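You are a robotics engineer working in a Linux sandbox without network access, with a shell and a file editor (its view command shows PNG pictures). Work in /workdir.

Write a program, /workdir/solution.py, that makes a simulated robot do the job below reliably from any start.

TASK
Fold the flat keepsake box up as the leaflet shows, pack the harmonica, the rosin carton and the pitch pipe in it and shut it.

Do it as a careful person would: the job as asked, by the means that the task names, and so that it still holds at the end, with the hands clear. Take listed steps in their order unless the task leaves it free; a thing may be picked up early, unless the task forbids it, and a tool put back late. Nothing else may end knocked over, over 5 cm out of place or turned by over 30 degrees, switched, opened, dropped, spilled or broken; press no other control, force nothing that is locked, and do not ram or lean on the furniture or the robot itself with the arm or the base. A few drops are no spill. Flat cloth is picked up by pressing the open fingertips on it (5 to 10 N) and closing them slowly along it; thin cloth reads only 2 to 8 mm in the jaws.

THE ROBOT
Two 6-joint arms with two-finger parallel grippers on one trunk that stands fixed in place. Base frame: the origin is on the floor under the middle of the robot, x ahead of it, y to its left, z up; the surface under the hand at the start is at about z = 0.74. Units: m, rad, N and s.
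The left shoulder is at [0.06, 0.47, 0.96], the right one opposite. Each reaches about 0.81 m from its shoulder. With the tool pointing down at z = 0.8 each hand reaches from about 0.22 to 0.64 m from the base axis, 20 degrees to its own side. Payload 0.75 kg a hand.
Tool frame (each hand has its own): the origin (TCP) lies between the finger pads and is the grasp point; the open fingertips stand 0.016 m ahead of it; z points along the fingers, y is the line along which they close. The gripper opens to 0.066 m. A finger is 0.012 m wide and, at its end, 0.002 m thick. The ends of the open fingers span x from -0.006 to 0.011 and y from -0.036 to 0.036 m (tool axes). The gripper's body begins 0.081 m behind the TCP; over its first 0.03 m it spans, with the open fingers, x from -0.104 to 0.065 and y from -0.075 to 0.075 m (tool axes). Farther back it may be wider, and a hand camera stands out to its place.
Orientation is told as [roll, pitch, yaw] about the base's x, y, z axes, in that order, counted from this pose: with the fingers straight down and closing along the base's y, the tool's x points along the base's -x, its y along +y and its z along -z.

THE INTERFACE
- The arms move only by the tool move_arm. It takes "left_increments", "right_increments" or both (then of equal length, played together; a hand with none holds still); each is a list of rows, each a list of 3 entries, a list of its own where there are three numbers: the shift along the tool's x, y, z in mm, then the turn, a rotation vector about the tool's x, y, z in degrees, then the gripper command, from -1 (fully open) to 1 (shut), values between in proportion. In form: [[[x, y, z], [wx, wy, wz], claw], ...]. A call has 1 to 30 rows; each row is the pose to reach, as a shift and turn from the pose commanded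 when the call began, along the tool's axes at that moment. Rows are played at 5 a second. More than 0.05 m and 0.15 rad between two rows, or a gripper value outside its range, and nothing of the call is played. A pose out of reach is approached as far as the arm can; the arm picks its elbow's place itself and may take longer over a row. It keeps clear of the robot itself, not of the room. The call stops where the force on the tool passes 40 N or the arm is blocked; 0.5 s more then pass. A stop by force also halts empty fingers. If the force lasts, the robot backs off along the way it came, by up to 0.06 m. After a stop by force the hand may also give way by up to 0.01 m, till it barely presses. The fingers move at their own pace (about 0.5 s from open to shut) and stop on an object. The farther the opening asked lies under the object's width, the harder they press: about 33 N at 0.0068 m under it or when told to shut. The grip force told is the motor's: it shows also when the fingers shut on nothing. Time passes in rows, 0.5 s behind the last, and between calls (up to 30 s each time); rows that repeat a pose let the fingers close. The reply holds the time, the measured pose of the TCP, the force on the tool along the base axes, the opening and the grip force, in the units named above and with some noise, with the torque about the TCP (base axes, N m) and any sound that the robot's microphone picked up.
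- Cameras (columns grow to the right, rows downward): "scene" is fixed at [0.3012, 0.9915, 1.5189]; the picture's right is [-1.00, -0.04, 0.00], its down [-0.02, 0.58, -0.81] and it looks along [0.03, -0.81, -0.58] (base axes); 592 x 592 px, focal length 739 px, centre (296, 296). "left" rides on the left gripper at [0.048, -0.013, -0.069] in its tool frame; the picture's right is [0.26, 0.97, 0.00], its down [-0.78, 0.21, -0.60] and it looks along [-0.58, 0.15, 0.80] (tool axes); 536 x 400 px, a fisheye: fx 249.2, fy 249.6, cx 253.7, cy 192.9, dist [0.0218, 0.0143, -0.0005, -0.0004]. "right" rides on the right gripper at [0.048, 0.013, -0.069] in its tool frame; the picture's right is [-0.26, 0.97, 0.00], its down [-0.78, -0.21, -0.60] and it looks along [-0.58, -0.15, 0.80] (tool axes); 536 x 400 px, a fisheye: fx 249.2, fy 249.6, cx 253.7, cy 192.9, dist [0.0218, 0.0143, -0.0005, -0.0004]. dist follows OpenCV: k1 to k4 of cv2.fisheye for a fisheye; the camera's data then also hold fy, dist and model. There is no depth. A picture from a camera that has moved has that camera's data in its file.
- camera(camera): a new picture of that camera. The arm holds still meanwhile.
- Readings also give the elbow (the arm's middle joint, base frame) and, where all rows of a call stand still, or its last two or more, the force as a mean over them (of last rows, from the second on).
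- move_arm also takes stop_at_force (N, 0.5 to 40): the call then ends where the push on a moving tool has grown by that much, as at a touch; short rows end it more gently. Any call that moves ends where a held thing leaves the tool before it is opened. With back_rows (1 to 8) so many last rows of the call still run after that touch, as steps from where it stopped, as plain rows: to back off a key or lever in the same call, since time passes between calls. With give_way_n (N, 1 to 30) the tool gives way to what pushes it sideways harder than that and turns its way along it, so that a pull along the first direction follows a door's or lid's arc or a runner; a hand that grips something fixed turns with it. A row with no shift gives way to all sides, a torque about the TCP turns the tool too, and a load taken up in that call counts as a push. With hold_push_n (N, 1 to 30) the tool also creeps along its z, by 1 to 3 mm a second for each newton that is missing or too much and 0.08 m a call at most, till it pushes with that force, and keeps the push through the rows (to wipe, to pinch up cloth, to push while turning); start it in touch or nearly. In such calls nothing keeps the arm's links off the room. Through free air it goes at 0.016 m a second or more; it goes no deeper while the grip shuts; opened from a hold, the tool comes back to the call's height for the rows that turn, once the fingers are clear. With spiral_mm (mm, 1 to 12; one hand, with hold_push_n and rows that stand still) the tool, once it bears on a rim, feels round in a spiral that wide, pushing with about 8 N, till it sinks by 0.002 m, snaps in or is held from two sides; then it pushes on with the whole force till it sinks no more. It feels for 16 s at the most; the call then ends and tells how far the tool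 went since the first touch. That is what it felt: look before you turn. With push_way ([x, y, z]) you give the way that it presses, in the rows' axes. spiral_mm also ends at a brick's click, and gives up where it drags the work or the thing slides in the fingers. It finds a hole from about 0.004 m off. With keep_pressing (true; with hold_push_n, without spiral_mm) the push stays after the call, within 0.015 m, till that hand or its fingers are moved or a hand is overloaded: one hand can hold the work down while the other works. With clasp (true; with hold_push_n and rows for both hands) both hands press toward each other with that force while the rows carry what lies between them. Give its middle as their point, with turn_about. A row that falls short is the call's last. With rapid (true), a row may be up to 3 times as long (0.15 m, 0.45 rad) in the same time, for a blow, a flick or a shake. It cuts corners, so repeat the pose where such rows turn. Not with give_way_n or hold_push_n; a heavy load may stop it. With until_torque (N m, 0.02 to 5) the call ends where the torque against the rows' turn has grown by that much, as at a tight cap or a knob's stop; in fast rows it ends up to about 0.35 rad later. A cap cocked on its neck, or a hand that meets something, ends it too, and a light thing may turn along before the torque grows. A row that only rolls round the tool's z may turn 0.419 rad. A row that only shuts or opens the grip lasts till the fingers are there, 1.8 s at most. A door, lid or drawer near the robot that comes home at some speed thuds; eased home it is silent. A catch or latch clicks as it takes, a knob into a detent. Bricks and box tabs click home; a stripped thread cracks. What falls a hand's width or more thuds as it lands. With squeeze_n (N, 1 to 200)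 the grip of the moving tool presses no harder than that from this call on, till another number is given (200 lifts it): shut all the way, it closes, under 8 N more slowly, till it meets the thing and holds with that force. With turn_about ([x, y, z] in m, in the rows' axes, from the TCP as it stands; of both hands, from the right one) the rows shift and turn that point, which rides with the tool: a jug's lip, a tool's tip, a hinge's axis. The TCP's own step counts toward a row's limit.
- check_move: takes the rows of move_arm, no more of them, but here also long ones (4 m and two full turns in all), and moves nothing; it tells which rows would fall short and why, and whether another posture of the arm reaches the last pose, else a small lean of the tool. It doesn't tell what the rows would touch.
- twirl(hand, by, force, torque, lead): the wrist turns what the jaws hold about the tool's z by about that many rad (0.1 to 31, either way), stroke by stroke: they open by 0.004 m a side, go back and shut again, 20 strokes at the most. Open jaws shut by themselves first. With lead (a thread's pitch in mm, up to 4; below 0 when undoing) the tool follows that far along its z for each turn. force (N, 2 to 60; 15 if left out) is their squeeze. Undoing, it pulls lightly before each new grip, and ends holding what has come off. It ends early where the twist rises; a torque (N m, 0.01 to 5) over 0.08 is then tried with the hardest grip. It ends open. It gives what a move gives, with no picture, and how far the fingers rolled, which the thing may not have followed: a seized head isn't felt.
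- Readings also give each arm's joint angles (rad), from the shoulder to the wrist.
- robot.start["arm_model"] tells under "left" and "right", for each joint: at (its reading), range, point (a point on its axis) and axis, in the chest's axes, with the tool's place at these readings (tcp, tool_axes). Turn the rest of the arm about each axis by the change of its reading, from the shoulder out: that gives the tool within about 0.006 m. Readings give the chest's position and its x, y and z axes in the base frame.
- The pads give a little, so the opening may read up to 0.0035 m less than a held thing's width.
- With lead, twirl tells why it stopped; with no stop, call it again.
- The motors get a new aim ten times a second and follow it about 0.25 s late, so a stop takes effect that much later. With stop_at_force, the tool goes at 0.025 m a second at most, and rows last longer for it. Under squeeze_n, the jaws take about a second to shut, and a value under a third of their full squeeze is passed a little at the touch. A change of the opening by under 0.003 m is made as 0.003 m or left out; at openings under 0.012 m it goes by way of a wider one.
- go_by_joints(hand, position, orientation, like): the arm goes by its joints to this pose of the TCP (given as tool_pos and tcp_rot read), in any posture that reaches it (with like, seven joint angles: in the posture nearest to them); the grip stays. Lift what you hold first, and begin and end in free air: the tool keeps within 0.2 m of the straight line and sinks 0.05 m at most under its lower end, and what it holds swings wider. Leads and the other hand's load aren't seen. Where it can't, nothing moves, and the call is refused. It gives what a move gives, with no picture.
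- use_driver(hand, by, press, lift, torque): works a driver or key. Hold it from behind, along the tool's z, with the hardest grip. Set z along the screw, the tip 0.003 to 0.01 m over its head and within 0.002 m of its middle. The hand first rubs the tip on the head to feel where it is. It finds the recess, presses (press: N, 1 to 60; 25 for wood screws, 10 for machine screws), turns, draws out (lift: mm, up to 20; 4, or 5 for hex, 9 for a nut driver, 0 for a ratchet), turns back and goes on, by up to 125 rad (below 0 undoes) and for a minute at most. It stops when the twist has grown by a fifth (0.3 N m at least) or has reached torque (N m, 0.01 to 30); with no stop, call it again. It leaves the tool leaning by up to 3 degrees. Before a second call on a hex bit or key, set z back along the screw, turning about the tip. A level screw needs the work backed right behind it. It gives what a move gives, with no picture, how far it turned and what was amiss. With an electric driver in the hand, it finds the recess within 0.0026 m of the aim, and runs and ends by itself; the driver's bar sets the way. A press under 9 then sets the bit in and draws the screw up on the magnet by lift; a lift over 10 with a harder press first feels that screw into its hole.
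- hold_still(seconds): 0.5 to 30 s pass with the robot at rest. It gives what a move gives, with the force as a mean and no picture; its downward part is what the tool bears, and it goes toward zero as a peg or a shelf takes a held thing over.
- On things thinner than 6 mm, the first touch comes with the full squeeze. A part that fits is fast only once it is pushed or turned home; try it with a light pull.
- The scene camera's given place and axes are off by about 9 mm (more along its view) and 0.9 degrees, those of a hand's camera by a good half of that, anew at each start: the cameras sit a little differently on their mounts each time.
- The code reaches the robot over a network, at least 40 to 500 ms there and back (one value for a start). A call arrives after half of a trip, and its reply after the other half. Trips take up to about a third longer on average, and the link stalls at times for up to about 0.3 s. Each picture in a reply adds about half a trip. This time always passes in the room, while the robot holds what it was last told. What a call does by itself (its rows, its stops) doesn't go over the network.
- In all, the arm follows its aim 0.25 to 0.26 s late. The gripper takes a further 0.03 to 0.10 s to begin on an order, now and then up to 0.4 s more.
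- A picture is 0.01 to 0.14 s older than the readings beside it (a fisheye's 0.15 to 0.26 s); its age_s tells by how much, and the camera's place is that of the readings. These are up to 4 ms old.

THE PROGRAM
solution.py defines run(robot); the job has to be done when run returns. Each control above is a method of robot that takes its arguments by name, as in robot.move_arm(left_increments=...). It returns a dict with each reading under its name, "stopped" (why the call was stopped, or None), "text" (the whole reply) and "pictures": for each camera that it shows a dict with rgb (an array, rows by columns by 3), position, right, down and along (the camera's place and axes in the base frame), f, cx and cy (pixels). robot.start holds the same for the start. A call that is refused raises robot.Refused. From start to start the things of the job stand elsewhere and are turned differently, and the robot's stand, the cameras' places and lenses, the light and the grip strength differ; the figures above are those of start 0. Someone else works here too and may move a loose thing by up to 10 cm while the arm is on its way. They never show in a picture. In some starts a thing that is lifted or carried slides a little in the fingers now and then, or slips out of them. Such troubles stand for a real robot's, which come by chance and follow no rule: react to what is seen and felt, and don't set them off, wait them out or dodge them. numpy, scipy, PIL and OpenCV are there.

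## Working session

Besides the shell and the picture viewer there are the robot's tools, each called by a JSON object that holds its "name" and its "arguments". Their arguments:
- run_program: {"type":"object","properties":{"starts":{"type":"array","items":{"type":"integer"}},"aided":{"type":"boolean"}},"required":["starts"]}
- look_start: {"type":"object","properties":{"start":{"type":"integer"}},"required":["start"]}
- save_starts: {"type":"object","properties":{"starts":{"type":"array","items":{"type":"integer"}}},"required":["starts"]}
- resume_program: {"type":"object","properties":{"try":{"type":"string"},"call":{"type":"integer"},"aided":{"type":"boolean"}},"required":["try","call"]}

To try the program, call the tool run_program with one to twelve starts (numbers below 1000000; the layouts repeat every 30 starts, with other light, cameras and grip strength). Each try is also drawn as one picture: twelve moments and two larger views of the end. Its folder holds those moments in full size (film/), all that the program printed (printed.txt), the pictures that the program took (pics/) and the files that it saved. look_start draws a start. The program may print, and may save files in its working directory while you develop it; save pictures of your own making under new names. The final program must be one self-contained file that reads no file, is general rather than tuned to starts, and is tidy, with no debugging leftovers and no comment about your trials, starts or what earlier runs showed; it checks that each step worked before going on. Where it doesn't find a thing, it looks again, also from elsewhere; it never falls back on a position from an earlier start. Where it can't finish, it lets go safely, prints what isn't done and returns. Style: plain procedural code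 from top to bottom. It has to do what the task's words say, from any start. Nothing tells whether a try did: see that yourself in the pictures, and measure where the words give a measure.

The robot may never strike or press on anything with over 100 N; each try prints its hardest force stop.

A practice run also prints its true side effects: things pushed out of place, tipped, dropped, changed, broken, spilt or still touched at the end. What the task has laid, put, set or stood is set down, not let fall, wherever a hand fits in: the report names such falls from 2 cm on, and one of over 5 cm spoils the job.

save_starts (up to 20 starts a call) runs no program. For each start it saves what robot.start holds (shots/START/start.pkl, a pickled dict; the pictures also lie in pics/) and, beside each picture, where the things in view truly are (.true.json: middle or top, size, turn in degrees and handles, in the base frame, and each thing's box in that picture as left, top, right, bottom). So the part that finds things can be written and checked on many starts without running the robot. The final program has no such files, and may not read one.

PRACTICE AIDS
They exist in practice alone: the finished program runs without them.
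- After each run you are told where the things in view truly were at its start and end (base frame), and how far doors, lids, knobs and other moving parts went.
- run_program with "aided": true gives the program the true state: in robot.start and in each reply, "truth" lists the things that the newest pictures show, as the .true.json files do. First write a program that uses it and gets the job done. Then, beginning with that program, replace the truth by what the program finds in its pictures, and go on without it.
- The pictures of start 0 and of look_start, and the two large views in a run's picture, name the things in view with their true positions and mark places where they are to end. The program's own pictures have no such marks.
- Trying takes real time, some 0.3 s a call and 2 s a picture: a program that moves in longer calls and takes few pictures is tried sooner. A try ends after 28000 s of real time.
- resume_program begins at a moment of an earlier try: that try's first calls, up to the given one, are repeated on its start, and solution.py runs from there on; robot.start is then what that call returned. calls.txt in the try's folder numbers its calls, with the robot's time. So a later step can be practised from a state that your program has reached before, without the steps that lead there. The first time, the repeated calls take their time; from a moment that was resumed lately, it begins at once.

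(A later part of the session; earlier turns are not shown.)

```bash
cd /workdir; cat src/1core.py src/5move.py
```

```text
"""Fold the keepsake box, pack the harmonica, the rosin carton and the pitch pipe, and shut it.

Box frame: u runs across the box away from the robot, v toward its front wall, z up from the table.
Lengths are in m, forces in N, joint angles in rad and all other angles in degrees.
"""
import re

import cv2
import numpy as np
from scipy.ndimage import map_coordinates
from scipy.spatial.transform import Rotation

TABLE = 0.74
CARD = 0.003
EX, EY, UP = np.eye(3)
ZERO = np.zeros(3)
HANDS = ('left', 'right')
FINGERS_DOWN = np.diag([-1.0, 1.0, -1.0])
OPEN = 0.066
TIP = np.array([0.0037, 0, 0.016])      # between the fingertips, in tool axes
WRIST = 0.2                             # from the wrist to the TCP
REACH = 0.588                           # from the shoulder to the wrist
JOINTS = [0, 1, 3, 4, 5, 6]
FRICTION = np.array([2.0, 12.6, 7.0, 3.0, 3.5, 3.5]) / 1000     # how far a joint trails its aim
SAG = np.array([0, 35, 18, 40, 10, 0]) / 1000                   # per m of lever under gravity
STIFFNESS = np.array([86, 340, 290, 22, 75, 20.0])              # N m / rad

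NOW = {}        # the robot and its newest reply
ARM = {}        # per hand: kinematics, calibration and last command
BOX = {}        # 'pose' (x, y, turn) and 'folds' (angle of each panel)


# ---------------------------------------------------------------- geometry

def sin(degrees):
    return np.sin(np.radians(degrees))


def cos(degrees):
    return np.cos(np.radians(degrees))


def norm(vector):
    return np.linalg.norm(vector)


def unit(vector):
    return vector / np.linalg.norm(vector, axis=-1, keepdims=True)


def matrix(rotvec):
    return cv2.Rodrigues(np.array(rotvec, float))[0]


def rotvec(R):
    return Rotation.from_matrix(R).as_rotvec()


def rot(axis, degrees):
    return matrix(unit(axis) * np.radians(degrees))


def down(closing):
    """The tool pointing straight down, its fingers closing along a level direction."""
    return np.array([np.cross(closing, -UP), closing, -UP]).T


def between(a, b, share):
    return a[0] + (b[0] - a[0]) * share, matrix(rotvec(b[1] @ a[1].T) * share) @ a[1]


def steps(a, b, step, turn):
    """How many rows of at most that step and turn lead from one pose to another."""
    return int(max(norm(b[0] - a[0]) / step, norm(rotvec(b[1] @ a[1].T)) / turn)) + 1


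def adjust(residuals, x, spread, scale, rounds=2):
    """Robust least squares with a prior of that spread round zero; gives x and its uncertainty."""
    for _ in range(rounds):
        r = residuals(x)
        J = np.array([residuals(x + 1e-4 * step) - r for step in np.diag(spread)]).T / 1e-4
        weight = 0.25 / (scale ** 2 + r ** 2)
        covariance = np.linalg.inv(J.T @ (J * weight[:, None]) + np.eye(len(x)))
        x = x - spread * (covariance @ (J.T @ (weight * r) + x / spread))
    return x, spread * np.sqrt(np.diag(covariance))


# ---------------------------------------------------------------- the arms

def forward(hand, q):
    """TCP position, tool axes and Jacobian at these joint angles."""
    arm = ARM[hand]
    R, shift, axes, points = np.eye(3), ZERO, [], []
    for axis, point, angle in zip(arm['axes'], arm['points'], q - arm['at']):
        axes.append(R @ axis)
        points.append(R @ point + shift)
        turn = matrix(axis * angle)
        shift, R = shift + R @ (point - turn @ point), R @ turn
    p = R @ arm['tcp'] + shift
    return p, R @ arm['tool'], np.vstack([np.cross(axes, p - points).T, np.transpose(axes)])


def inverse(hand, p, R, q):
    """Joint angles near q for a pose, and whether the arm can take them."""
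    for _ in range(40):
        here, axes, J = forward(hand, q)
        error = np.r_[p - here, rotvec(R @ axes.T)]
        if abs(error).max() < 1e-5:
            break
        step = np.linalg.solve(J.T @ J + 1e-6 * np.eye(6), J.T @ error)
        q = q + step * min(1, 0.3 / abs(step).max())
    low, high = ARM[hand]['range'].T
    return q, abs(error).max() < 1e-4 and (q > low + 0.03).all() and (q < high - 0.03).all() and q[2] > 0.4


def posture(hand, p, R):
    """Joint angles with the wrist unflipped for a true TCP pose, or None."""
    arm = ARM[hand]
    to_wrist, at_rest = p - WRIST * R[:, 2] - arm['shoulder'], arm['tcp'] - arm['shoulder']
    if norm(to_wrist) > REACH + 0.008:
        return None
    swing = arm['at'][0] + np.arctan2(at_rest[1], at_rest[0]) - np.arctan2(to_wrist[1], to_wrist[0])
    for roll in (0, 2, -2):
        q = inverse(hand, p - arm['base'], R, np.array([swing, 0.5, 1.3, 0, 1.3, roll]))[0]
        q[5] = (q[5] + np.pi) % (2 * np.pi) - np.pi
        q, good = inverse(hand, p - arm['base'], R, q)
        if good and q[4] > 0.1 and abs(q[3]) < 2:
            return q
    return None


def clear_of_trunk(p, R):
    corners = [(x, y, z) for x, side, z in ((0.028, 0.075, -0.1), (-0.028, 0.075, -0.1), (-0.104, 0.024, -0.12),
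                                            (0.065, 0.03, -0.08), (0, 0.03, -0.25)) for y in (side, -side)]
    return (p[0] + corners @ R[0]).min() > 0.18


def reachable(hand, poses):
    """Whether the fingertips can go through these poses one after the other."""
    arm = ARM[hand]
    poses = [(pose[0] - pose[1] @ TIP, pose[1]) for pose in poses]
    q = posture(hand, *poses[0])
    for p, R in poses:
        if q is None or not clear_of_trunk(p, R) or norm(p - WRIST * R[:, 2] - arm['shoulder']) > REACH + 0.008:
            return False
        q, good = inverse(hand, p - arm['base'], R, q)
        if not good or abs(q[5] - arm['offsets'][5]) > 2.95:
            return False
    return True


def read_pose(hand):
    reply = NOW['reply']
    turn = Rotation.from_euler('xyz', reply[hand + '_tcp_rot']).as_matrix()
    return np.array(reply[hand + '_tool_pos'], float), turn @ FINGERS_DOWN


def true_pose(hand):
    arm = ARM[hand]
    p, R, _ = forward(hand, arm['q'] + arm['offsets'])
    return p + arm['base'], R


def finger(side, opening):
    """The tip of one finger, in tool axes."""
    return TIP + EY * side * opening / 2


def where(hand, tip=TIP):
    p, R = true_pose(hand)
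    return p + R @ tip


def width(hand):
    return NOW['reply'][hand + '_grip_width']


def force(hand):
    return np.array(NOW['reply'][hand + '_ft_force'])


def set_up(robot):
    NOW.update(robot=robot, reply=robot.start, clicked=False)
    chest = np.array(robot.start['chest position'])
    for hand in HANDS:
        model = robot.start['arm_model'][hand]
        picture = robot.start['pictures'][hand]
        p, R = read_pose(hand)
        points = np.array(model['point'])[JOINTS] + chest
        arm = ARM[hand] = dict(
            at=np.array(model['at'])[JOINTS], range=np.array(model['range'])[JOINTS], points=points,
            axes=unit(np.array(model['axis'])[JOINTS]), shoulder=points[1], tcp=model['tcp'] + chest,
            tool=Rotation.from_matrix(np.transpose(model['tool_axes'])).as_matrix(),
            offsets=np.zeros(6), base=ZERO, bias=np.zeros(6), lag=np.zeros(6), strain=np.zeros(6),
            command=(p + 0.007 * UP, FINGERS_DOWN), opening=OPEN, carrying=False,
            mount=(R.T @ (picture['position'] - p),
                   R.T @ np.c_[picture['right'], picture['down'], picture['along']]))
        arm['q'] = arm['wanted'] = inverse(hand, p, R, arm['at'])[0]
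        arm['aim'] = true_pose(hand)


# ---------------------------------------------------------------- moving

def row(point, R, opening, push=ZERO, tip=TIP):
    """One step of a move: that tip at that point, pushing with that force."""
    return point - R @ tip, R, opening, push, tip


def commands(hand, rows):
    """The poses to command so that the soft joints bring the tool where the rows want it."""
    arm = ARM[hand]
    q, lag, result = arm['wanted'], arm['lag'], []
    for p, R, opening, push, tip in rows:
        goal, good = inverse(hand, p - arm['base'], R, q + arm['offsets'])
        if not good:
            raise RuntimeError(f'the {hand} hand cannot reach {np.round(p, 3)}')
        goal = goal - arm['offsets']
        lag, q = np.clip(lag + (goal - q) / 0.0007, -1, 1), goal
        J = forward(hand, q)[2]
        strain = (J[:3].T @ push + J[3:].T @ np.cross(R @ tip, push)) / STIFFNESS
        lag, arm['strain'] = np.clip(lag + (strain - arm['strain']) / 0.002, -1, 1), strain
        if push[2] < 0:     # in touch, the lead given against friction would add to the push
            extra = np.linalg.solve(J.T, STIFFNESS * lag * FRICTION)[2] * min(1, -push[2] / 10)
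            strain = strain - (J[2] + np.cross(R @ tip, UP) @ J[3:]) * extra / STIFFNESS
        pose = forward(hand, q + strain + lag * FRICTION + SAG * J[2] + arm['bias'])[:2]
        result.append(pose + (dict(opening=opening, wanted=q, lag=lag, aim=(p, R)),))
    return result


def subdivide(plans):
    """Split the commands of both hands alike where a step is too long for one row."""
    last = {hand: ARM[hand]['command'] for hand in plans}
    result = {hand: [] for hand in plans}
    for i in range(max(map(len, plans.values()))):
        goal = {hand: plan[min(i, len(plan) - 1)] for hand, plan in plans.items()}
        count = max(steps(last[hand], goal[hand], 0.045, 0.14) for hand in plans)
        for hand in plans:
            result[hand] += [between(last[hand], goal[hand], (k + 1) / count) + goal[hand][2:] for k in range(count)]
        last = goal
    return result


def send(plans, **options):
    """Play the first 30 commands of each plan and note the joint angles that come of it."""
    increments = {}
    for hand, plan in plans.items():
        p0, R0 = ARM[hand]['command']
        increments[hand + '_increments'] = [
            [(R0.T @ (p - p0) * 1000).tolist(), np.degrees(rotvec(R0.T @ R)).tolist(),
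             float(np.clip(1 - 2 * state['opening'] / OPEN, -1, 1))] for p, R, state in plan[:30]]
    reply = NOW['reply'] = NOW['robot'].move_arm(**increments, **options)
    for hand in HANDS:
        ARM[hand]['q'] = inverse(hand, *read_pose(hand), np.array(reply[hand + '_joint angles'])[JOINTS])[0]
    NOW['clicked'] |= 'click' in reply['text']
    return reply


def slacken(hand):
    ARM[hand].update(command=read_pose(hand), wanted=ARM[hand]['q'], aim=true_pose(hand))


def recover(moving, why):
    """A stop lets both arms go slack; one that was holding the box down takes that up again."""
    holding = {hand: dict(ARM[hand]) for hand in HANDS
               if hand not in moving and ARM[hand]['strain'].any() and f'{hand} hand' not in why}
    for hand in HANDS:
        slacken(hand)
    for hand, before in holding.items():
        plan = [between(ARM[hand]['command'], before['command'], k / 4) + (before,) for k in (1, 2, 3, 4)]
        if send(subdivide({hand: plan}))['stopped']:
            recover(HANDS, why)
        else:
            ARM[hand].update(before, q=ARM[hand]['q'])


def play(moves, free=False, **options):
    """Play the rows of one or both hands; False if a force stopped them.

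    After a move through free air, what is left of the error corrects later commands.
    """
    plans, hindered = {hand: commands(hand, rows) for hand, rows in moves.items()}, 0
    while all(plans.values()):
        plans = subdivide(plans)
        reply = send(plans, **options)
        short = re.search(r'out of reach.*?row (\d+)', reply['text'])
        done, hindered = (int(short.group(1)), hindered + 1) if short else (30, hindered)
        for hand, plan in plans.items():
            arm = ARM[hand]
            p, R, state = plan[:done][-1]
            arm.update(state, command=(p, R))
            if f'{hand} hand out of reach' in reply['text']:
                slacken(hand)
                arm['command'] = commands(hand, [arm['aim'] + (0, ZERO, TIP)])[0][:2]
        if reply['stopped']:
            recover(plans, reply['stopped'])
            if 'held thing' not in reply['stopped'] or any(ARM[hand]['carrying'] for hand in plans):
                return False
            done = max(1, int(re.search(r'row (\d+)', reply['stopped']).group(1)) - 1)
        if hindered > 12:
            raise RuntimeError('the robot is in its own way')
        plans = {hand: plan[done:] for hand, plan in plans.items()}
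    if free:
        for hand in moves:
            arm = ARM[hand]
            arm['bias'] = arm['bias'] + 0.8 * np.where(abs(arm['lag']) > 0.99, arm['wanted'] - arm['q'], 0)
            arm['wanted'] = arm['q']
    return True


def path(hand, poses, step=0.025, tip=TIP, push=ZERO):
    """Rows along straight lines through poses (point, axes, opening); None keeps what was."""
    arm = ARM[hand]
    here, opening, rows = (arm['aim'][0] + arm['aim'][1] @ tip, arm['aim'][1]), arm['opening'], []
    for point, R, asked in poses:
        goal = np.array(point, float), here[1] if R is None else R
        opening = opening if asked is None else asked
        count = steps(here, goal, step, 0.1)
        rows += [row(*between(here, goal, (k + 1) / count), opening, push, tip) for k in range(count)]
        here = goal
    return rows


def go(hand, point, R=None, opening=None, step=0.025, tip=TIP, free=False):
    return play({hand: path(hand, [(point, R, opening)], step, tip)}, free)


def stay(hand, opening=None, count=2, push=ZERO, free=False, **options):
    arm = ARM[hand]
    opening = arm['opening'] if opening is None else opening
    return play({hand: [arm['aim'] + (opening, push, TIP)] * count}, free, **options)


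def arrive(hand, point, R=None, opening=None, step=0.025, tip=TIP):
    """Go to a pose in free air and take out what is left of the error."""
    return go(hand, point, R, opening, step, tip, True) and stay(hand, free=True)


def relax(hand):
    """Stop pushing: aim where the hand is."""
    ARM[hand].update(aim=true_pose(hand), wanted=ARM[hand]['q'], lag=np.zeros(6), strain=np.zeros(6))
    return stay(hand, count=3)


def press(hand, newtons):
    arm = ARM[hand]
    return play({hand: [arm['aim'] + (arm['opening'], -UP * newtons * k / 4, TIP) for k in (1, 2, 3, 4)]})


def bear(hand, rows, target=27, **options):
    """Play rows while pressing down, and steer that press toward the target; True once it is near."""
    arm = ARM[hand]
    rows = [(p, R, opening, push - UP * arm['press'], tip) for p, R, opening, push, tip in rows]
    if play({hand: rows}, **options):
        change = np.clip(0.7 * min(target - force(hand)[2], 34 - norm(force(hand))), -7, 7)
    else:
        change, arm['overloaded'] = -5, True
    arm['press'] = np.clip(arm['press'] + change, 5, 50)
    return abs(target - force(hand)[2]) < 4


def within_reach(hand, step):
    """The same row, drawn level toward the shoulder as far as the arm's length asks."""
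    p, R = step[:2]
    to_wrist = p - WRIST * R[:, 2] - ARM[hand]['shoulder']
    level = to_wrist * [1, 1, 0]
    excess = norm(level) - np.sqrt(max(REACH ** 2 - to_wrist[2] ** 2, 0.01))
    return (p - unit(level) * max(excess, 0),) + step[1:]


def lift(hand, height, opening=None):
    """Leave a touch gently and rise by that much."""
    start = where(hand)
    rows = path(hand, [(start + 0.008 * UP, None, opening)], 0.003)
    rows += [within_reach(hand, row(start + z * UP, *rows[-1][1:3]))
             for z in np.linspace(0.008, height, int(height / 0.025) + 2)[1:]]
    return play({hand: rows})


def travel(hand, point, R, opening=None, tip=TIP, clear=0.09):
    """Rise to a clear height over the table, swing over by the joints and come down to a pose."""
    arm = ARM[hand]
    opening = arm['opening'] if opening is None else opening
    here, point = where(hand, tip), np.array(point, float)
    floor = TABLE + clear
    rows = path(hand, [(np.r_[here[:2], max(here[2], floor)], None, None)], tip=tip)
    rows = [within_reach(hand, step) for step in rows]
    top = np.r_[point[:2], max(point[2], floor)]
    first = inverse(hand, rows[-1][0] - arm['base'], rows[-1][1], arm['wanted'] + arm['offsets'])[0]
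    last = posture(hand, *within_reach(hand, row(top, R, opening, tip=tip))[:2])
    if last is None:
        raise RuntimeError(f'the {hand} hand cannot get over {np.round(point, 3)}')
    count = int(abs((last - first) * [1.5, 1.5, 1.5, 1, 1, 1]).max() / 0.12) + 1
    for k in range(count):
        p, axes, _ = forward(hand, first + (last - first) * (k + 1) / count)
        p = p + arm['base']
        p[2] = max(p[2], floor - (axes @ tip)[2])
        while k < count - 1 and not clear_of_trunk(p, axes):
            p[0] += 0.004
        rows.append(within_reach(hand, (p, axes, opening, ZERO, tip)))
    count = int((top[2] - point[2]) / 0.025) + 1
    rows += [within_reach(hand, row(top + (point - top) * (k + 1) / count, R, opening, tip=tip)) for k in range(count)]
    if not play({hand: rows}, True) and not arm['carrying']:
        raise RuntimeError(f'the {hand} hand met something on its way')


def park(hand, clear=0.2):
    side = 1 if hand == 'left' else -1
    travel(hand, [0.3, 0.3 * side if side > 0 else -0.42, TABLE + max(clear, 0.24)], FINGERS_DOWN, OPEN, clear=clear)


# ---------------------------------------------------------------- moving and holding the box

SPOTS = {       # where the box has to lie for the arms to reach what a step needs
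    'far side': (0.35, -0.17, 0), 'near side': (0.405, -0.24, 0), 'ears': (0.375, -0.26, 0),
    'inner wall': (0.375, -0.26, 0), 'front wall': (0.331, -0.16, 0), 'flap': (0.385, -0.1, 0),
    'near wing': (0.385, -0.1, 0), 'far wing': (0.385, -0.1, -20), 'lid': (0.338, -0.11, 0), 'shut': (0.363, -0.037, 17)}


def first_reachable(hand, ways, what):
    """The first of several ways, each a list of poses, that the hand can follow."""
    for way in ways:
        if reachable(hand, [pose[:2] for pose in way]):
            return way
    raise RuntimeError(f'the {hand} hand cannot reach {what}')


def carried_along(spot, place, closing):
    """Poses of a hand that stays at one place on the box while the box goes to a spot."""
    change = spot - BOX['pose']
    count = int(max(norm(change[:2]) / 0.012, abs(change[2]) / 3, 2)) + 1
    poses = [BOX['pose'] + change * share for share in np.linspace(0, 1, count + 1)]
    return [(np.r_[pose[:2], TABLE] + rot(UP, pose[2]) @ place, down(rot(UP, pose[2]) @ closing)) for pose in poses]


def pin(hand, point, R, newtons):
    """Hold the box down with the shut fingertips."""
    arm = ARM[hand]
    over(hand, point + 0.04 * UP, R, 0)
    arrive(hand, point + 0.012 * UP)
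    go(hand, point + 0.001 * UP, step=0.004)
    press(hand, 12)
    arm['press'], rows = 16, [arm['aim'] + (0, ZERO, TIP)] * 2
    for _ in range(5):
        if bear(hand, rows, newtons):
            break


def withdraw(*hands):
    for hand in hands:
        lift(hand, 0.02)
        park(hand, box_top() + 0.035)


def drag_ways(hand, spot, rows):
    """Ways for one hand's fingertips to stay on the flat box while it goes to a spot, the most upright first."""
    across = unit(np.cross(UP, ARM[hand]['shoulder'] - at(0, rows[0], 0)))
    return [[(point, rot(across, lean) @ down(sign * across)) for point, _ in carried_along(spot, [u, v, CARD], EY)]
            for lean in (0, 20, 35) for v in rows for u in (0, 0.06, -0.06) for sign in (-1, 1)]


def drag(spot):
    """Slide the flat box under the fingertips; it takes both hands to turn it."""
    ways = {}
    if abs(spot[2] - BOX['pose'][2]) > 2:
        ways = {'left': way for way in drag_ways('left', spot, (0.18,))[::-1] if reachable('left', way)}
    if not ways:
        spot = np.r_[spot[:2], BOX['pose'][2]]
    rows = (-0.2, -0.12) if ways else (-0.06, -0.12, -0.2)
    ways['right'] = first_reachable('right', drag_ways('right', spot, rows), 'the flat box')
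    withdraw('right')
    for hand, way in ways.items():
        pin(hand, *way[0], 16)
    note('drag', list(ways), [(force(h), ARM[h]['press']) for h in ways])
    play({hand: [row(point, R, 0, 5.5 * unit(way[-1][0] - way[0][0] + 1e-6) - ARM[hand]['press'] * UP) for point, R in way]
          for hand, way in ways.items()})
    note('   dragged', [(force(h), (where(h) - ways[h][-1][0]) * 1000) for h in ways])
    withdraw(*ways)
    BOX['pose'] = spot


def dip(hand, point, R, opening, height):
    """Come down from that height over a point, the fingers round a panel; False if they landed on it."""
    over(hand, point + (height + 0.012) * UP, R, opening)
    arrive(hand, point + height * UP)
    return go(hand, point, step=0.008) and where(hand)[2] < point[2] + 0.006


def shift(spot):
    """Slide the box by a raised side, lifted a little so that the table does not hold it back."""
    hand = 'right'
    u = 0.093 + 0.03 * cos(BOX['folds']['far side'])
    way = first_reachable(hand, [carried_along(spot, [side * u, v, 0.032], -EX) for side in SIDES
                                 for v in (-0.01, -0.03, -0.05) if BOX['folds'][SIDES[side] + ' side'] > 70], 'the box')
    if dip(hand, *way[0], 0.045, 0.028) and stay(hand, 0, 5, squeeze_n=24) and 0.001 < width(hand) < 0.008:
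        go(hand, way[0][0] + 0.007 * UP, step=0.004)
        arrive(hand, way[-1][0] + 0.007 * UP, way[-1][1], step=0.012)
        go(hand, way[-1][0] + 0.002 * UP, step=0.004)
        BOX['pose'] = spot
    note('shift w %.1f' % (width(hand) * 1000), BOX['pose'] is spot)
    stay(hand, max(width(hand), 0.03), 3)
    lift(hand, 0.05)


def bring_box(step, slack=0.012, farther=0):
    """Move the box to the spot for a step, unless it lies within that slack of it."""
    spot = SPOTS[step] + farther * EX
    for _ in range(6):
        off = BOX['pose'] - spot
        if norm(off[:2]) < slack and abs(off[2]) < slack * 300:
            return
        if where('left')[1] < 0.25:
            withdraw('left')
        if BOX['folds']['far side'] > 70:
            shift(spot)
        else:
            drag(spot)
        look_over('right')
        slack += 0.001
    raise RuntimeError('the box could not be moved into place')
```

```bash
cd /workdir; cat src/7pack.py src/8shut.py src/9run.py
```

```text
# ---------------------------------------------------------------- picking and placing

def to_shoulder(point):
    return unit((ARM['left']['shoulder'] - point) * [1, 1, 0])


def grasps(name, middle, along, goal, closing):
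    """Pairs of tool axes to take a thing and to set it down with, the best first."""
    length, breadth = THINGS[name][:2]
    others = [SEEN[other][0] + SEEN[other][1] * share * (THINGS[other][0] - THINGS[other][1])
              for other in SEEN if other != name for share in (-0.5, 0, 0.5)]
    options = []
    for turn in range(0, 360, 180 if length > breadth else 30):
        across = rot(UP, turn) @ np.cross(UP, along)
        room = min([norm(middle + side * across * 0.04 - other) for side in SIDES for other in others] + [0.05])
        for lean in (16, 24, 8, 30):
            for sign in (-1, 1):
                cost = abs(lean - 17) - 20 * np.cross(UP, across) @ to_shoulder(middle) - 1500 * room + sign
                options.append((cost, rot(across, -lean) @ down(sign * across), rot(closing, -lean) @ down(sign * closing)))
    for _, start, end in sorted(options, key=lambda option: option[0]):
        if all(reachable('left', [(point + z * UP, R) for z in (0, 0.04)]) for point, R in ((middle, start), (goal, end))):
            return start, end
    return None


def rest_on(name, ways):
    """Come down on a thing's top by the first way in reach, and press lightly on it with the shut fingertips."""
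    hand = 'left'
    top, R = first_reachable(hand, [[(way[0][0] + 0.015 * UP, way[0][1])] + way for way in ways], f'the {name}')[1]
    over(hand, top + 0.015 * UP, R, 0)
    stay(hand, free=True)
    go(hand, top, step=0.004)
    press(hand, 9)
    return R


def draw_nearer(name):
    """Slide a thing that lies too far off toward the shoulder."""
    hand, (middle, along) = 'left', SEEN[name]
    toward = to_shoulder(middle)
    sideways, top = np.cross(UP, toward), middle + THICK * UP - 0.003 * toward
    R = rest_on(name, [[(top + distance * toward, rot(sideways, lean) @ down(sign * sideways)) for distance in (0, 0.13)]
                       for lean in range(24, 49, 6) for sign in (-1, 1)])
    play({hand: path(hand, [(top + 0.13 * toward, R, 0)], 0.008, push=3 * toward - 9 * UP)})
    note('drawn', name, force(hand))
    lift(hand, 0.05)
    SEEN[name] = [middle + 0.11 * toward, along]


def draw_off_side(name, u):
    """Slide a thing off a side of the box with one fingertip, while the other finger holds that side back."""
    hand, U = 'left', box_axes()[0]
    inward, top = -np.sign(u) * U, SEEN[name][0] + (THICK + CARD) * UP
    R = rest_on(name, [[(top + distance * inward, rot(np.cross(UP, inward), 8) @ rot(U, -lean) @ down(sign * U))
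                        for distance in (0, 0.025)] for lean in (16, 24, 32) for sign in (-1, 1)])
    side = np.sign(R[:, 1] @ inward)
    play({hand: [row(top + distance * inward, R, opening, 3 * inward - 9 * UP, finger(side, opening))
                 for distance, opening in np.linspace((0, 0), (0.025, 0.11 - abs(u)), 14)]})
    note('drawn', name, force(hand), inbox(hand), width(hand))
    relax(hand)
    stay(hand, max(width(hand) - 0.008, 0), 2)
    lift(hand, 0.06)


def holds(name):
    return abs(width('left') - THINGS[name][1] + 0.001) < 0.005


def carry(name, goal, closing):
    """Take a thing and set it down at the goal, the fingers closing that way; False if that failed."""
    hand, arm = 'left', ARM['left']
    _, breadth, grip, _ = THINGS[name]
    find_thing(name)
    axes = grasps(name, *SEEN[name], goal, closing)
    if not axes:
        draw_nearer(name)
        return False
    middle = SEEN[name][0]
    over(hand, middle + 0.06 * UP, axes[0], OPEN)
    score, closer, _ = match_thing([take_view(hand)], name, middle[:2] - 0.09, middle[:2] + 0.09, 0.001)
    note('closer', name, score, (closer - middle) * 1000)
    if score < 0.35 or norm(closer - middle) > 0.02:
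        return False
    if score > 0.6:
        middle = closer
    arrive(hand, middle + 0.028 * UP, opening=min(breadth + 0.02, OPEN))
    go(hand, middle + 0.005 * UP, step=0.008)
    stay(hand, 0, 6, squeeze_n=grip)
    note('grip', name, 'w %.1f' % (width(hand) * 1000))
    arm['carrying'] = holds(name)
    if arm['carrying']:
        travel(hand, goal + 0.075 * UP, axes[1], clear=0.11)
        arm['carrying'] = holds(name) and stay(hand, free=True) and go(hand, goal + 0.017 * UP, step=0.012, free=True)
    done = arm['carrying'] and holds(name)
    arm['carrying'] = False
    if done:
        go(hand, goal + 0.005 * UP, step=0.004)
        SEEN[name] = [np.r_[goal[:2], TABLE], np.cross(UP, closing)]
    note('carried', name, done, 'w %.1f' % (width(hand) * 1000))
    stay(hand, min(breadth + 0.01, OPEN), 3)
    lift(hand, 0.08)
    return done


def in_the_way(name):
    middle, along = SEEN[name]
    length, breadth = THINGS[name][:2]
    ends = [middle + along * side * (length - breadth) / 2 for side in SIDES]
    return any(end[0] - breadth / 2 < 0.5 and end[1] - breadth / 2 < 0.095 for end in ends)


def make_room():
    """Put aside the things that lie where the box has to go."""
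    survey_things(THINGS)
    for name in THINGS:
        for _ in range(5):
            if not in_the_way(name):
                break
            places = [np.array([x, y, TABLE]) for x in np.arange(0.35, 0.48, 0.02) for y in np.arange(0.18, 0.31, 0.02)]
            goal = max(places, key=lambda place: min([norm(place - SEEN[other][0]) for other in THINGS if other != name] + [0.13]))
            carry(name, goal, EX)
        else:
            raise RuntimeError(f'the {name} could not be put aside')
    park('left')
    look_over('right')


def gap_to_side(name):
    """The room between a thing in the box and the nearer side, where a wing of the lid has to come down."""
    middle, along = SEEN[name]
    length, breadth = THINGS[name][:2]
    U, V = box_axes()
    extent = length if length == breadth else length * abs(along @ U) + breadth * abs(along @ V)
    return 0.09 - abs((middle - at(0, 0, 0)) @ U) - extent / 2


def pack():
    for name, (_, _, _, place) in THINGS.items():
        for _ in range(8):
            u, v = box_axes() @ (SEEN[name][0] - at(0, 0, 0))
            note('pack', name, u, v, gap_to_side(name))
            if max(abs(u), abs(v)) > 0.085:
                carry(name, at(*place, CARD), box_axes()[0])
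            elif gap_to_side(name) < 0.01:
                draw_off_side(name, u)
            else:
                break
            find_thing(name)
            look_at_lid('left', 'raised')
        else:
            raise RuntimeError(f'the {name} could not be packed')


# ---------------------------------------------------------------- the lid

LID_STATES = {      # likely angles of back wall, lid and wings
    'flat': (0, 0, 58), 'started': (20, 2, 58), 'raised': (37, 13, 58), 'entered': (91, 61, 88), 'shut': (90, 89, 88)}


def on_lid(u, swing, along, off):
    """A point along the lid from its hinge and off its outer face, the lid swung up that far from flat."""
    v, z = 0.051 * heading(180 - min(swing, 90)) + along * heading(180 - swing) + off * heading(270 - swing)
    return at(u, v - 0.0965, z + CARD / 2)


def lid_swing():
    return BOX['folds']['back wall'] + BOX['folds']['lid']


def lid_guesses(states):
    return [{'back wall': wall, 'lid': lid, 'flap': 84, 'far wing': wings, 'near wing': wings}
            for wall, lid, wings in map(LID_STATES.get, states)]


def look_at_lid(hand, *states):
    """Measure how the lid stands, which is thought to be near one of these states."""
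    doubts = {'back wall': 10, 'lid': 10, 'flap': 5, 'far wing': 4, 'near wing': 4}
    look(hand, [(-0.12, -0.05), (0.12, 0.02)], (0, -0.07), doubts, 0.36, lid_guesses(states))


def start_lid():
    """Lift the lid by a wing, so that it rests high enough for a hand to get under it."""
    hand = 'right'
    for turn in range(4):
        if lid_swing() > 15:
            return
        bring_box('lid')
        withdraw('right')
        U = box_axes()[0]
        pin('left', at(0.01, 0.003, CARD), rot(U, -25) @ down(U), 22)
        u = 0.087 + 0.028 * cos(BOX['folds']['far wing'])
        way = [(on_lid(u, swing, 0.065, -0.02), rot(U, -0.35 * swing) @ down(-U), None)
               for swing in np.r_[np.linspace(max(lid_swing(), 0), 94 + 4 * turn, 19), np.linspace(94, 55, 7)]]
        over(hand, way[0][0] + 0.05 * UP, way[0][1], 0.035)
        arrive(hand, way[0][0], step=0.012)
        stay(hand, 0, 4, squeeze_n=20)
        note('wing w %.1f' % (width(hand) * 1000))
        if width(hand) > 0.001:
            play({hand: path(hand, way)})
            BOX['folds'].update({'back wall': 18, 'lid': 2})
        stay(hand, 0.03, 3)
        go(hand, where(hand) + true_pose(hand)[1] @ [0, 0, -0.03] + 0.02 * UP)
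        withdraw('right', 'left')
        look_at_lid(hand, 'flat', 'started', 'raised')
    raise RuntimeError('the lid does not stay off the table')


def pushing(swing, along=0.14, off=0.004, u=0, twist=0, opening=0):
    """A pose of the right hand with one fingertip on the lid's outer face."""
    U, V = box_axes()
    R = rot(UP * sin(swing) - V * cos(swing), -twist) @ rot(U, np.clip(160 - swing, 15, min(70, 36 + swing))) @ down(U)
    return on_lid(u, swing, along, off) - R[:, 1] * opening / 2, R, opening


def push_lid_up(u):
    """With the left hand on the front wall, push back wall and lid up until the lid leans over the box."""
    hand, swing, U = 'right', lid_swing(), box_axes()[0]
    withdraw('right')
    for v in (0.0885, 0.0845, 0.0925, 0.087):
        pin('left', at(0, v, 0.058), rot(U, -45) @ down(U), 18)
        note('   pin', ARM['left']['press'], force('left'), inbox('left'))
        if where('left')[2] > TABLE + 0.053:
            break
        lift('left', 0.06)
    else:
        raise RuntimeError('the left hand finds no hold on the front wall')
    travel(hand, *pushing(swing, 0.22, 0.04, u), clear=box_top() + 0.05)
    arrive(hand, *pushing(swing, off=0.03, u=u))
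    for swings in np.array_split(np.linspace(swing, 121, 33), 3):
        play({hand: path(hand, [pushing(each, u=u) for each in swings])}, True)
    note('   push', swings[-1], lidst())


def let_lid_back(u):
    """Follow the lid as it springs back, and take the right hand from under it."""
    play({'right': path('right', [pushing(swing, u=u) for swing in range(120, 24, -4)] + [pushing(28, 0.22, 0.02, u)])})
    BOX['folds'].update(lid_guesses(['raised'])[0])
    park('right', box_top() + 0.05)


def stand_lid():
    start_lid()
    bring_box('shut', 0.007)
    push_lid_up(0)
    let_lid_back(0)
    lift('left', 0.04)
    look_at_lid('left', 'started', 'raised')


def together(left, right, squeeze=ZERO):
    """Move both hands through their poses in step, pushing toward each other with that force."""
    rows = dict(left=path('left', left, push=-squeeze), right=path('right', right, push=squeeze))
    count = max(map(len, rows.values()))
    play({hand: [own[((k + 1) * len(own) - 1) // count] for k in range(count)] for hand, own in rows.items()}, True)
    note('   both', lidst(), *[(true_pose(k)[0] - ARM[k]['aim'][0]) * 1000 for k in HANDS])


def enter_wings():
    """Press both wings in and bring the lid down between the hands till they are inside the box."""
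    U, V = box_axes()
    slant = U * cos(54) + V * sin(54)

    def far(swing, u):
        return on_lid(u, swing, 0.135, -0.023), rot(np.cross(UP, slant), 54) @ down(np.cross(slant, UP)), 0

    def near(swing, u, off=0.004):      # one finger on the lid, the other round its edge on the wing
        return pushing(swing, off=off, u=0.06 - u, twist=25, opening=OPEN)

    def pressing(swings, u=0.077):
        u = NOW.get('sabotage', u)
        together([far(swing, u) for swing in swings], [near(swing, u) for swing in swings], 5 * U)

    push_lid_up(-0.057)
    play({'right': path('right', [pushing(121, u=-0.057, opening=OPEN), near(121, 0.117)])}, True)
    note('   near ready', lidst())
    lift('left', 0.02)
    point, R, _ = far(121, 0.12)
    go('left', point + 0.07 * V + 0.005 * U, R)
    go('left', point, free=True)
    together([far(121, 0.105)], [near(121, 0.105)])
    biases = {hand: ARM[hand]['bias'] for hand in HANDS}
    pressing([121], 0.09)
    pressing([121])
    for swing in range(128, 153, 8):
        pressing([swing - 4, swing])
        landed = any(true_pose(hand)[0][2] > ARM[hand]['aim'][0][2] + 0.012 for hand in HANDS)
        if landed:      # a wing stands on a side
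            swing = 121
            pressing([swing])
            break
    NOW.pop('sabotage', None)
    for hand in HANDS:
        ARM[hand]['bias'] = biases[hand]
    together([far(swing, 0.105)], [near(swing, 0.105)])
    together([far(swing, 0.125)], [near(swing, 0.117) if landed else near(swing, 0.105, 0.04)])
    go('left', where('left') + 0.08 * V + 0.03 * UP)
    if landed:
        go('right', *pushing(121, u=-0.057, opening=OPEN))
        let_lid_back(-0.057)
    else:
        BOX['folds'].update(lid_guesses(['entered'])[0])
        park('right', 0.24)


def tuck_flap():
    """Lower the lid, push the flap in behind the front wall, and press the lid home."""
    U, swing = box_axes()[0], min(lid_swing(), 160)
    R = rot(U, -56) @ down(U)
    over('left', at(0, 0.17, 0.09), rot(U, -30) @ down(U), 0)
    arrive('left', at(0, 0.135, 0.08), R)
    over('right', *pushing(swing, off=0.03))
    stay('right', free=True)
    together([(at(0, 0.118, 0.073), R, 0)], [pushing(each) for each in np.linspace(swing + 2, 163.5, 4)])
    go('left', at(0, 0.079, 0.073), step=0.008)
    note('   tucked', lidst())
    play({'right': path('right', [pushing(each) for each in (165, 167, 169, 171)])})
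    go('left', at(0, 0.13, 0.08))
    note('   away', lidst())
    play({'right': path('right', [pushing(each) for each in (173, 175, 177, 179, 180)])})
    press('right', 10)
    note('   home', lidst(), where('right'), force('right'))
    BOX['folds'].update({'lid': 85})
    withdraw('right', 'left')


def shut():
    for turn in range(5):
        if lid_swing() < 140:
            bring_box('shut', 0.007)
            if turn and lid_swing() < 90:       # the things may have slid when the lid came back
                for name in THINGS:
                    find_thing(name)
                pack()
            enter_wings()
            look_at_lid('left', 'raised', 'entered')
        else:
            tuck_flap()
            look('right', [(-0.16, 0), (0.16, 0)], (0, 0), {'lid': 8, 'flap': 8}, 0.22,
                 lid_guesses(['raised', 'entered', 'shut']))
            if lid_swing() > 175:
                return
    raise RuntimeError('the lid does not stay shut')


# ---------------------------------------------------------------- the job

STEPS = (       # what has to be done, how, and how to see where things stand if that went wrong
    ('finding the flat box', calibrate, lambda: None),
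    ('making room for the box', make_room, lambda: look_over('right')),
    ('raising the far side', lambda: crease('far side'), lambda: look_at_fold('right', 'far side', 35)),
    ('raising the near side', lambda: crease('near side'), lambda: look_at_fold('right', 'near side', 35)),
    ('folding the ears in', fold_ears, look_at_ears),
    ('locking the front wall', close_front, look_at_front),
    ('creasing the flap', lambda: crease('flap'), lambda: look_at_fold('right', 'flap', 35)),
    ('creasing the near wing', lambda: crease('near wing'), lambda: look_at_fold('right', 'near wing', 35)),
    ('creasing the far wing', lambda: crease('far wing'), lambda: look_at_fold('right', 'far wing', 35)),
    ('raising the back wall and lid', stand_lid, lambda: look_at_lid('right', 'flat', 'started', 'raised')),
    ('packing the three things', pack, lambda: look_at_lid('left', 'started', 'raised')),
    ('shutting the lid', shut, lambda: look_at_lid('left', 'raised', 'entered', 'shut')))


def let_go():
    """Put down what is carried, open both hands and take them out of the way."""
    for hand in HANDS:
        try:
            relax(hand)
            if ARM[hand]['carrying']:
                ARM[hand]['carrying'] = False
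                go(hand, np.r_[where(hand)[:2], TABLE + 0.008], step=0.008)
            stay(hand, min(width(hand) + 0.012, OPEN), 3)
            lift(hand, 0.06)
            park(hand, 0.24)
        except (RuntimeError, NOW['robot'].Refused) as error:
            print(f'The {hand} hand could not be parked: {error}.')


def attempt(what, step, look_again):
    """Do one step; if it goes wrong, let go, look again and go on from what is seen."""
    for turn in range(3):
        try:
            if turn:
                look_again()
            step()
            return True
        except (RuntimeError, NOW['robot'].Refused) as error:
            print(f'Trouble in {what}: {error}.')
            say(traceback.format_exc())
            let_go()
    return False


def run(robot):
    set_up(robot)
    for number, step in enumerate(STEPS):
        if not attempt(*step):
            print('Not done:', ', '.join(what for what, _, _ in STEPS[number:]) + '.')
            return
    for hand in HANDS:
        park(hand)
    print('The box is folded, packed and shut.')
```

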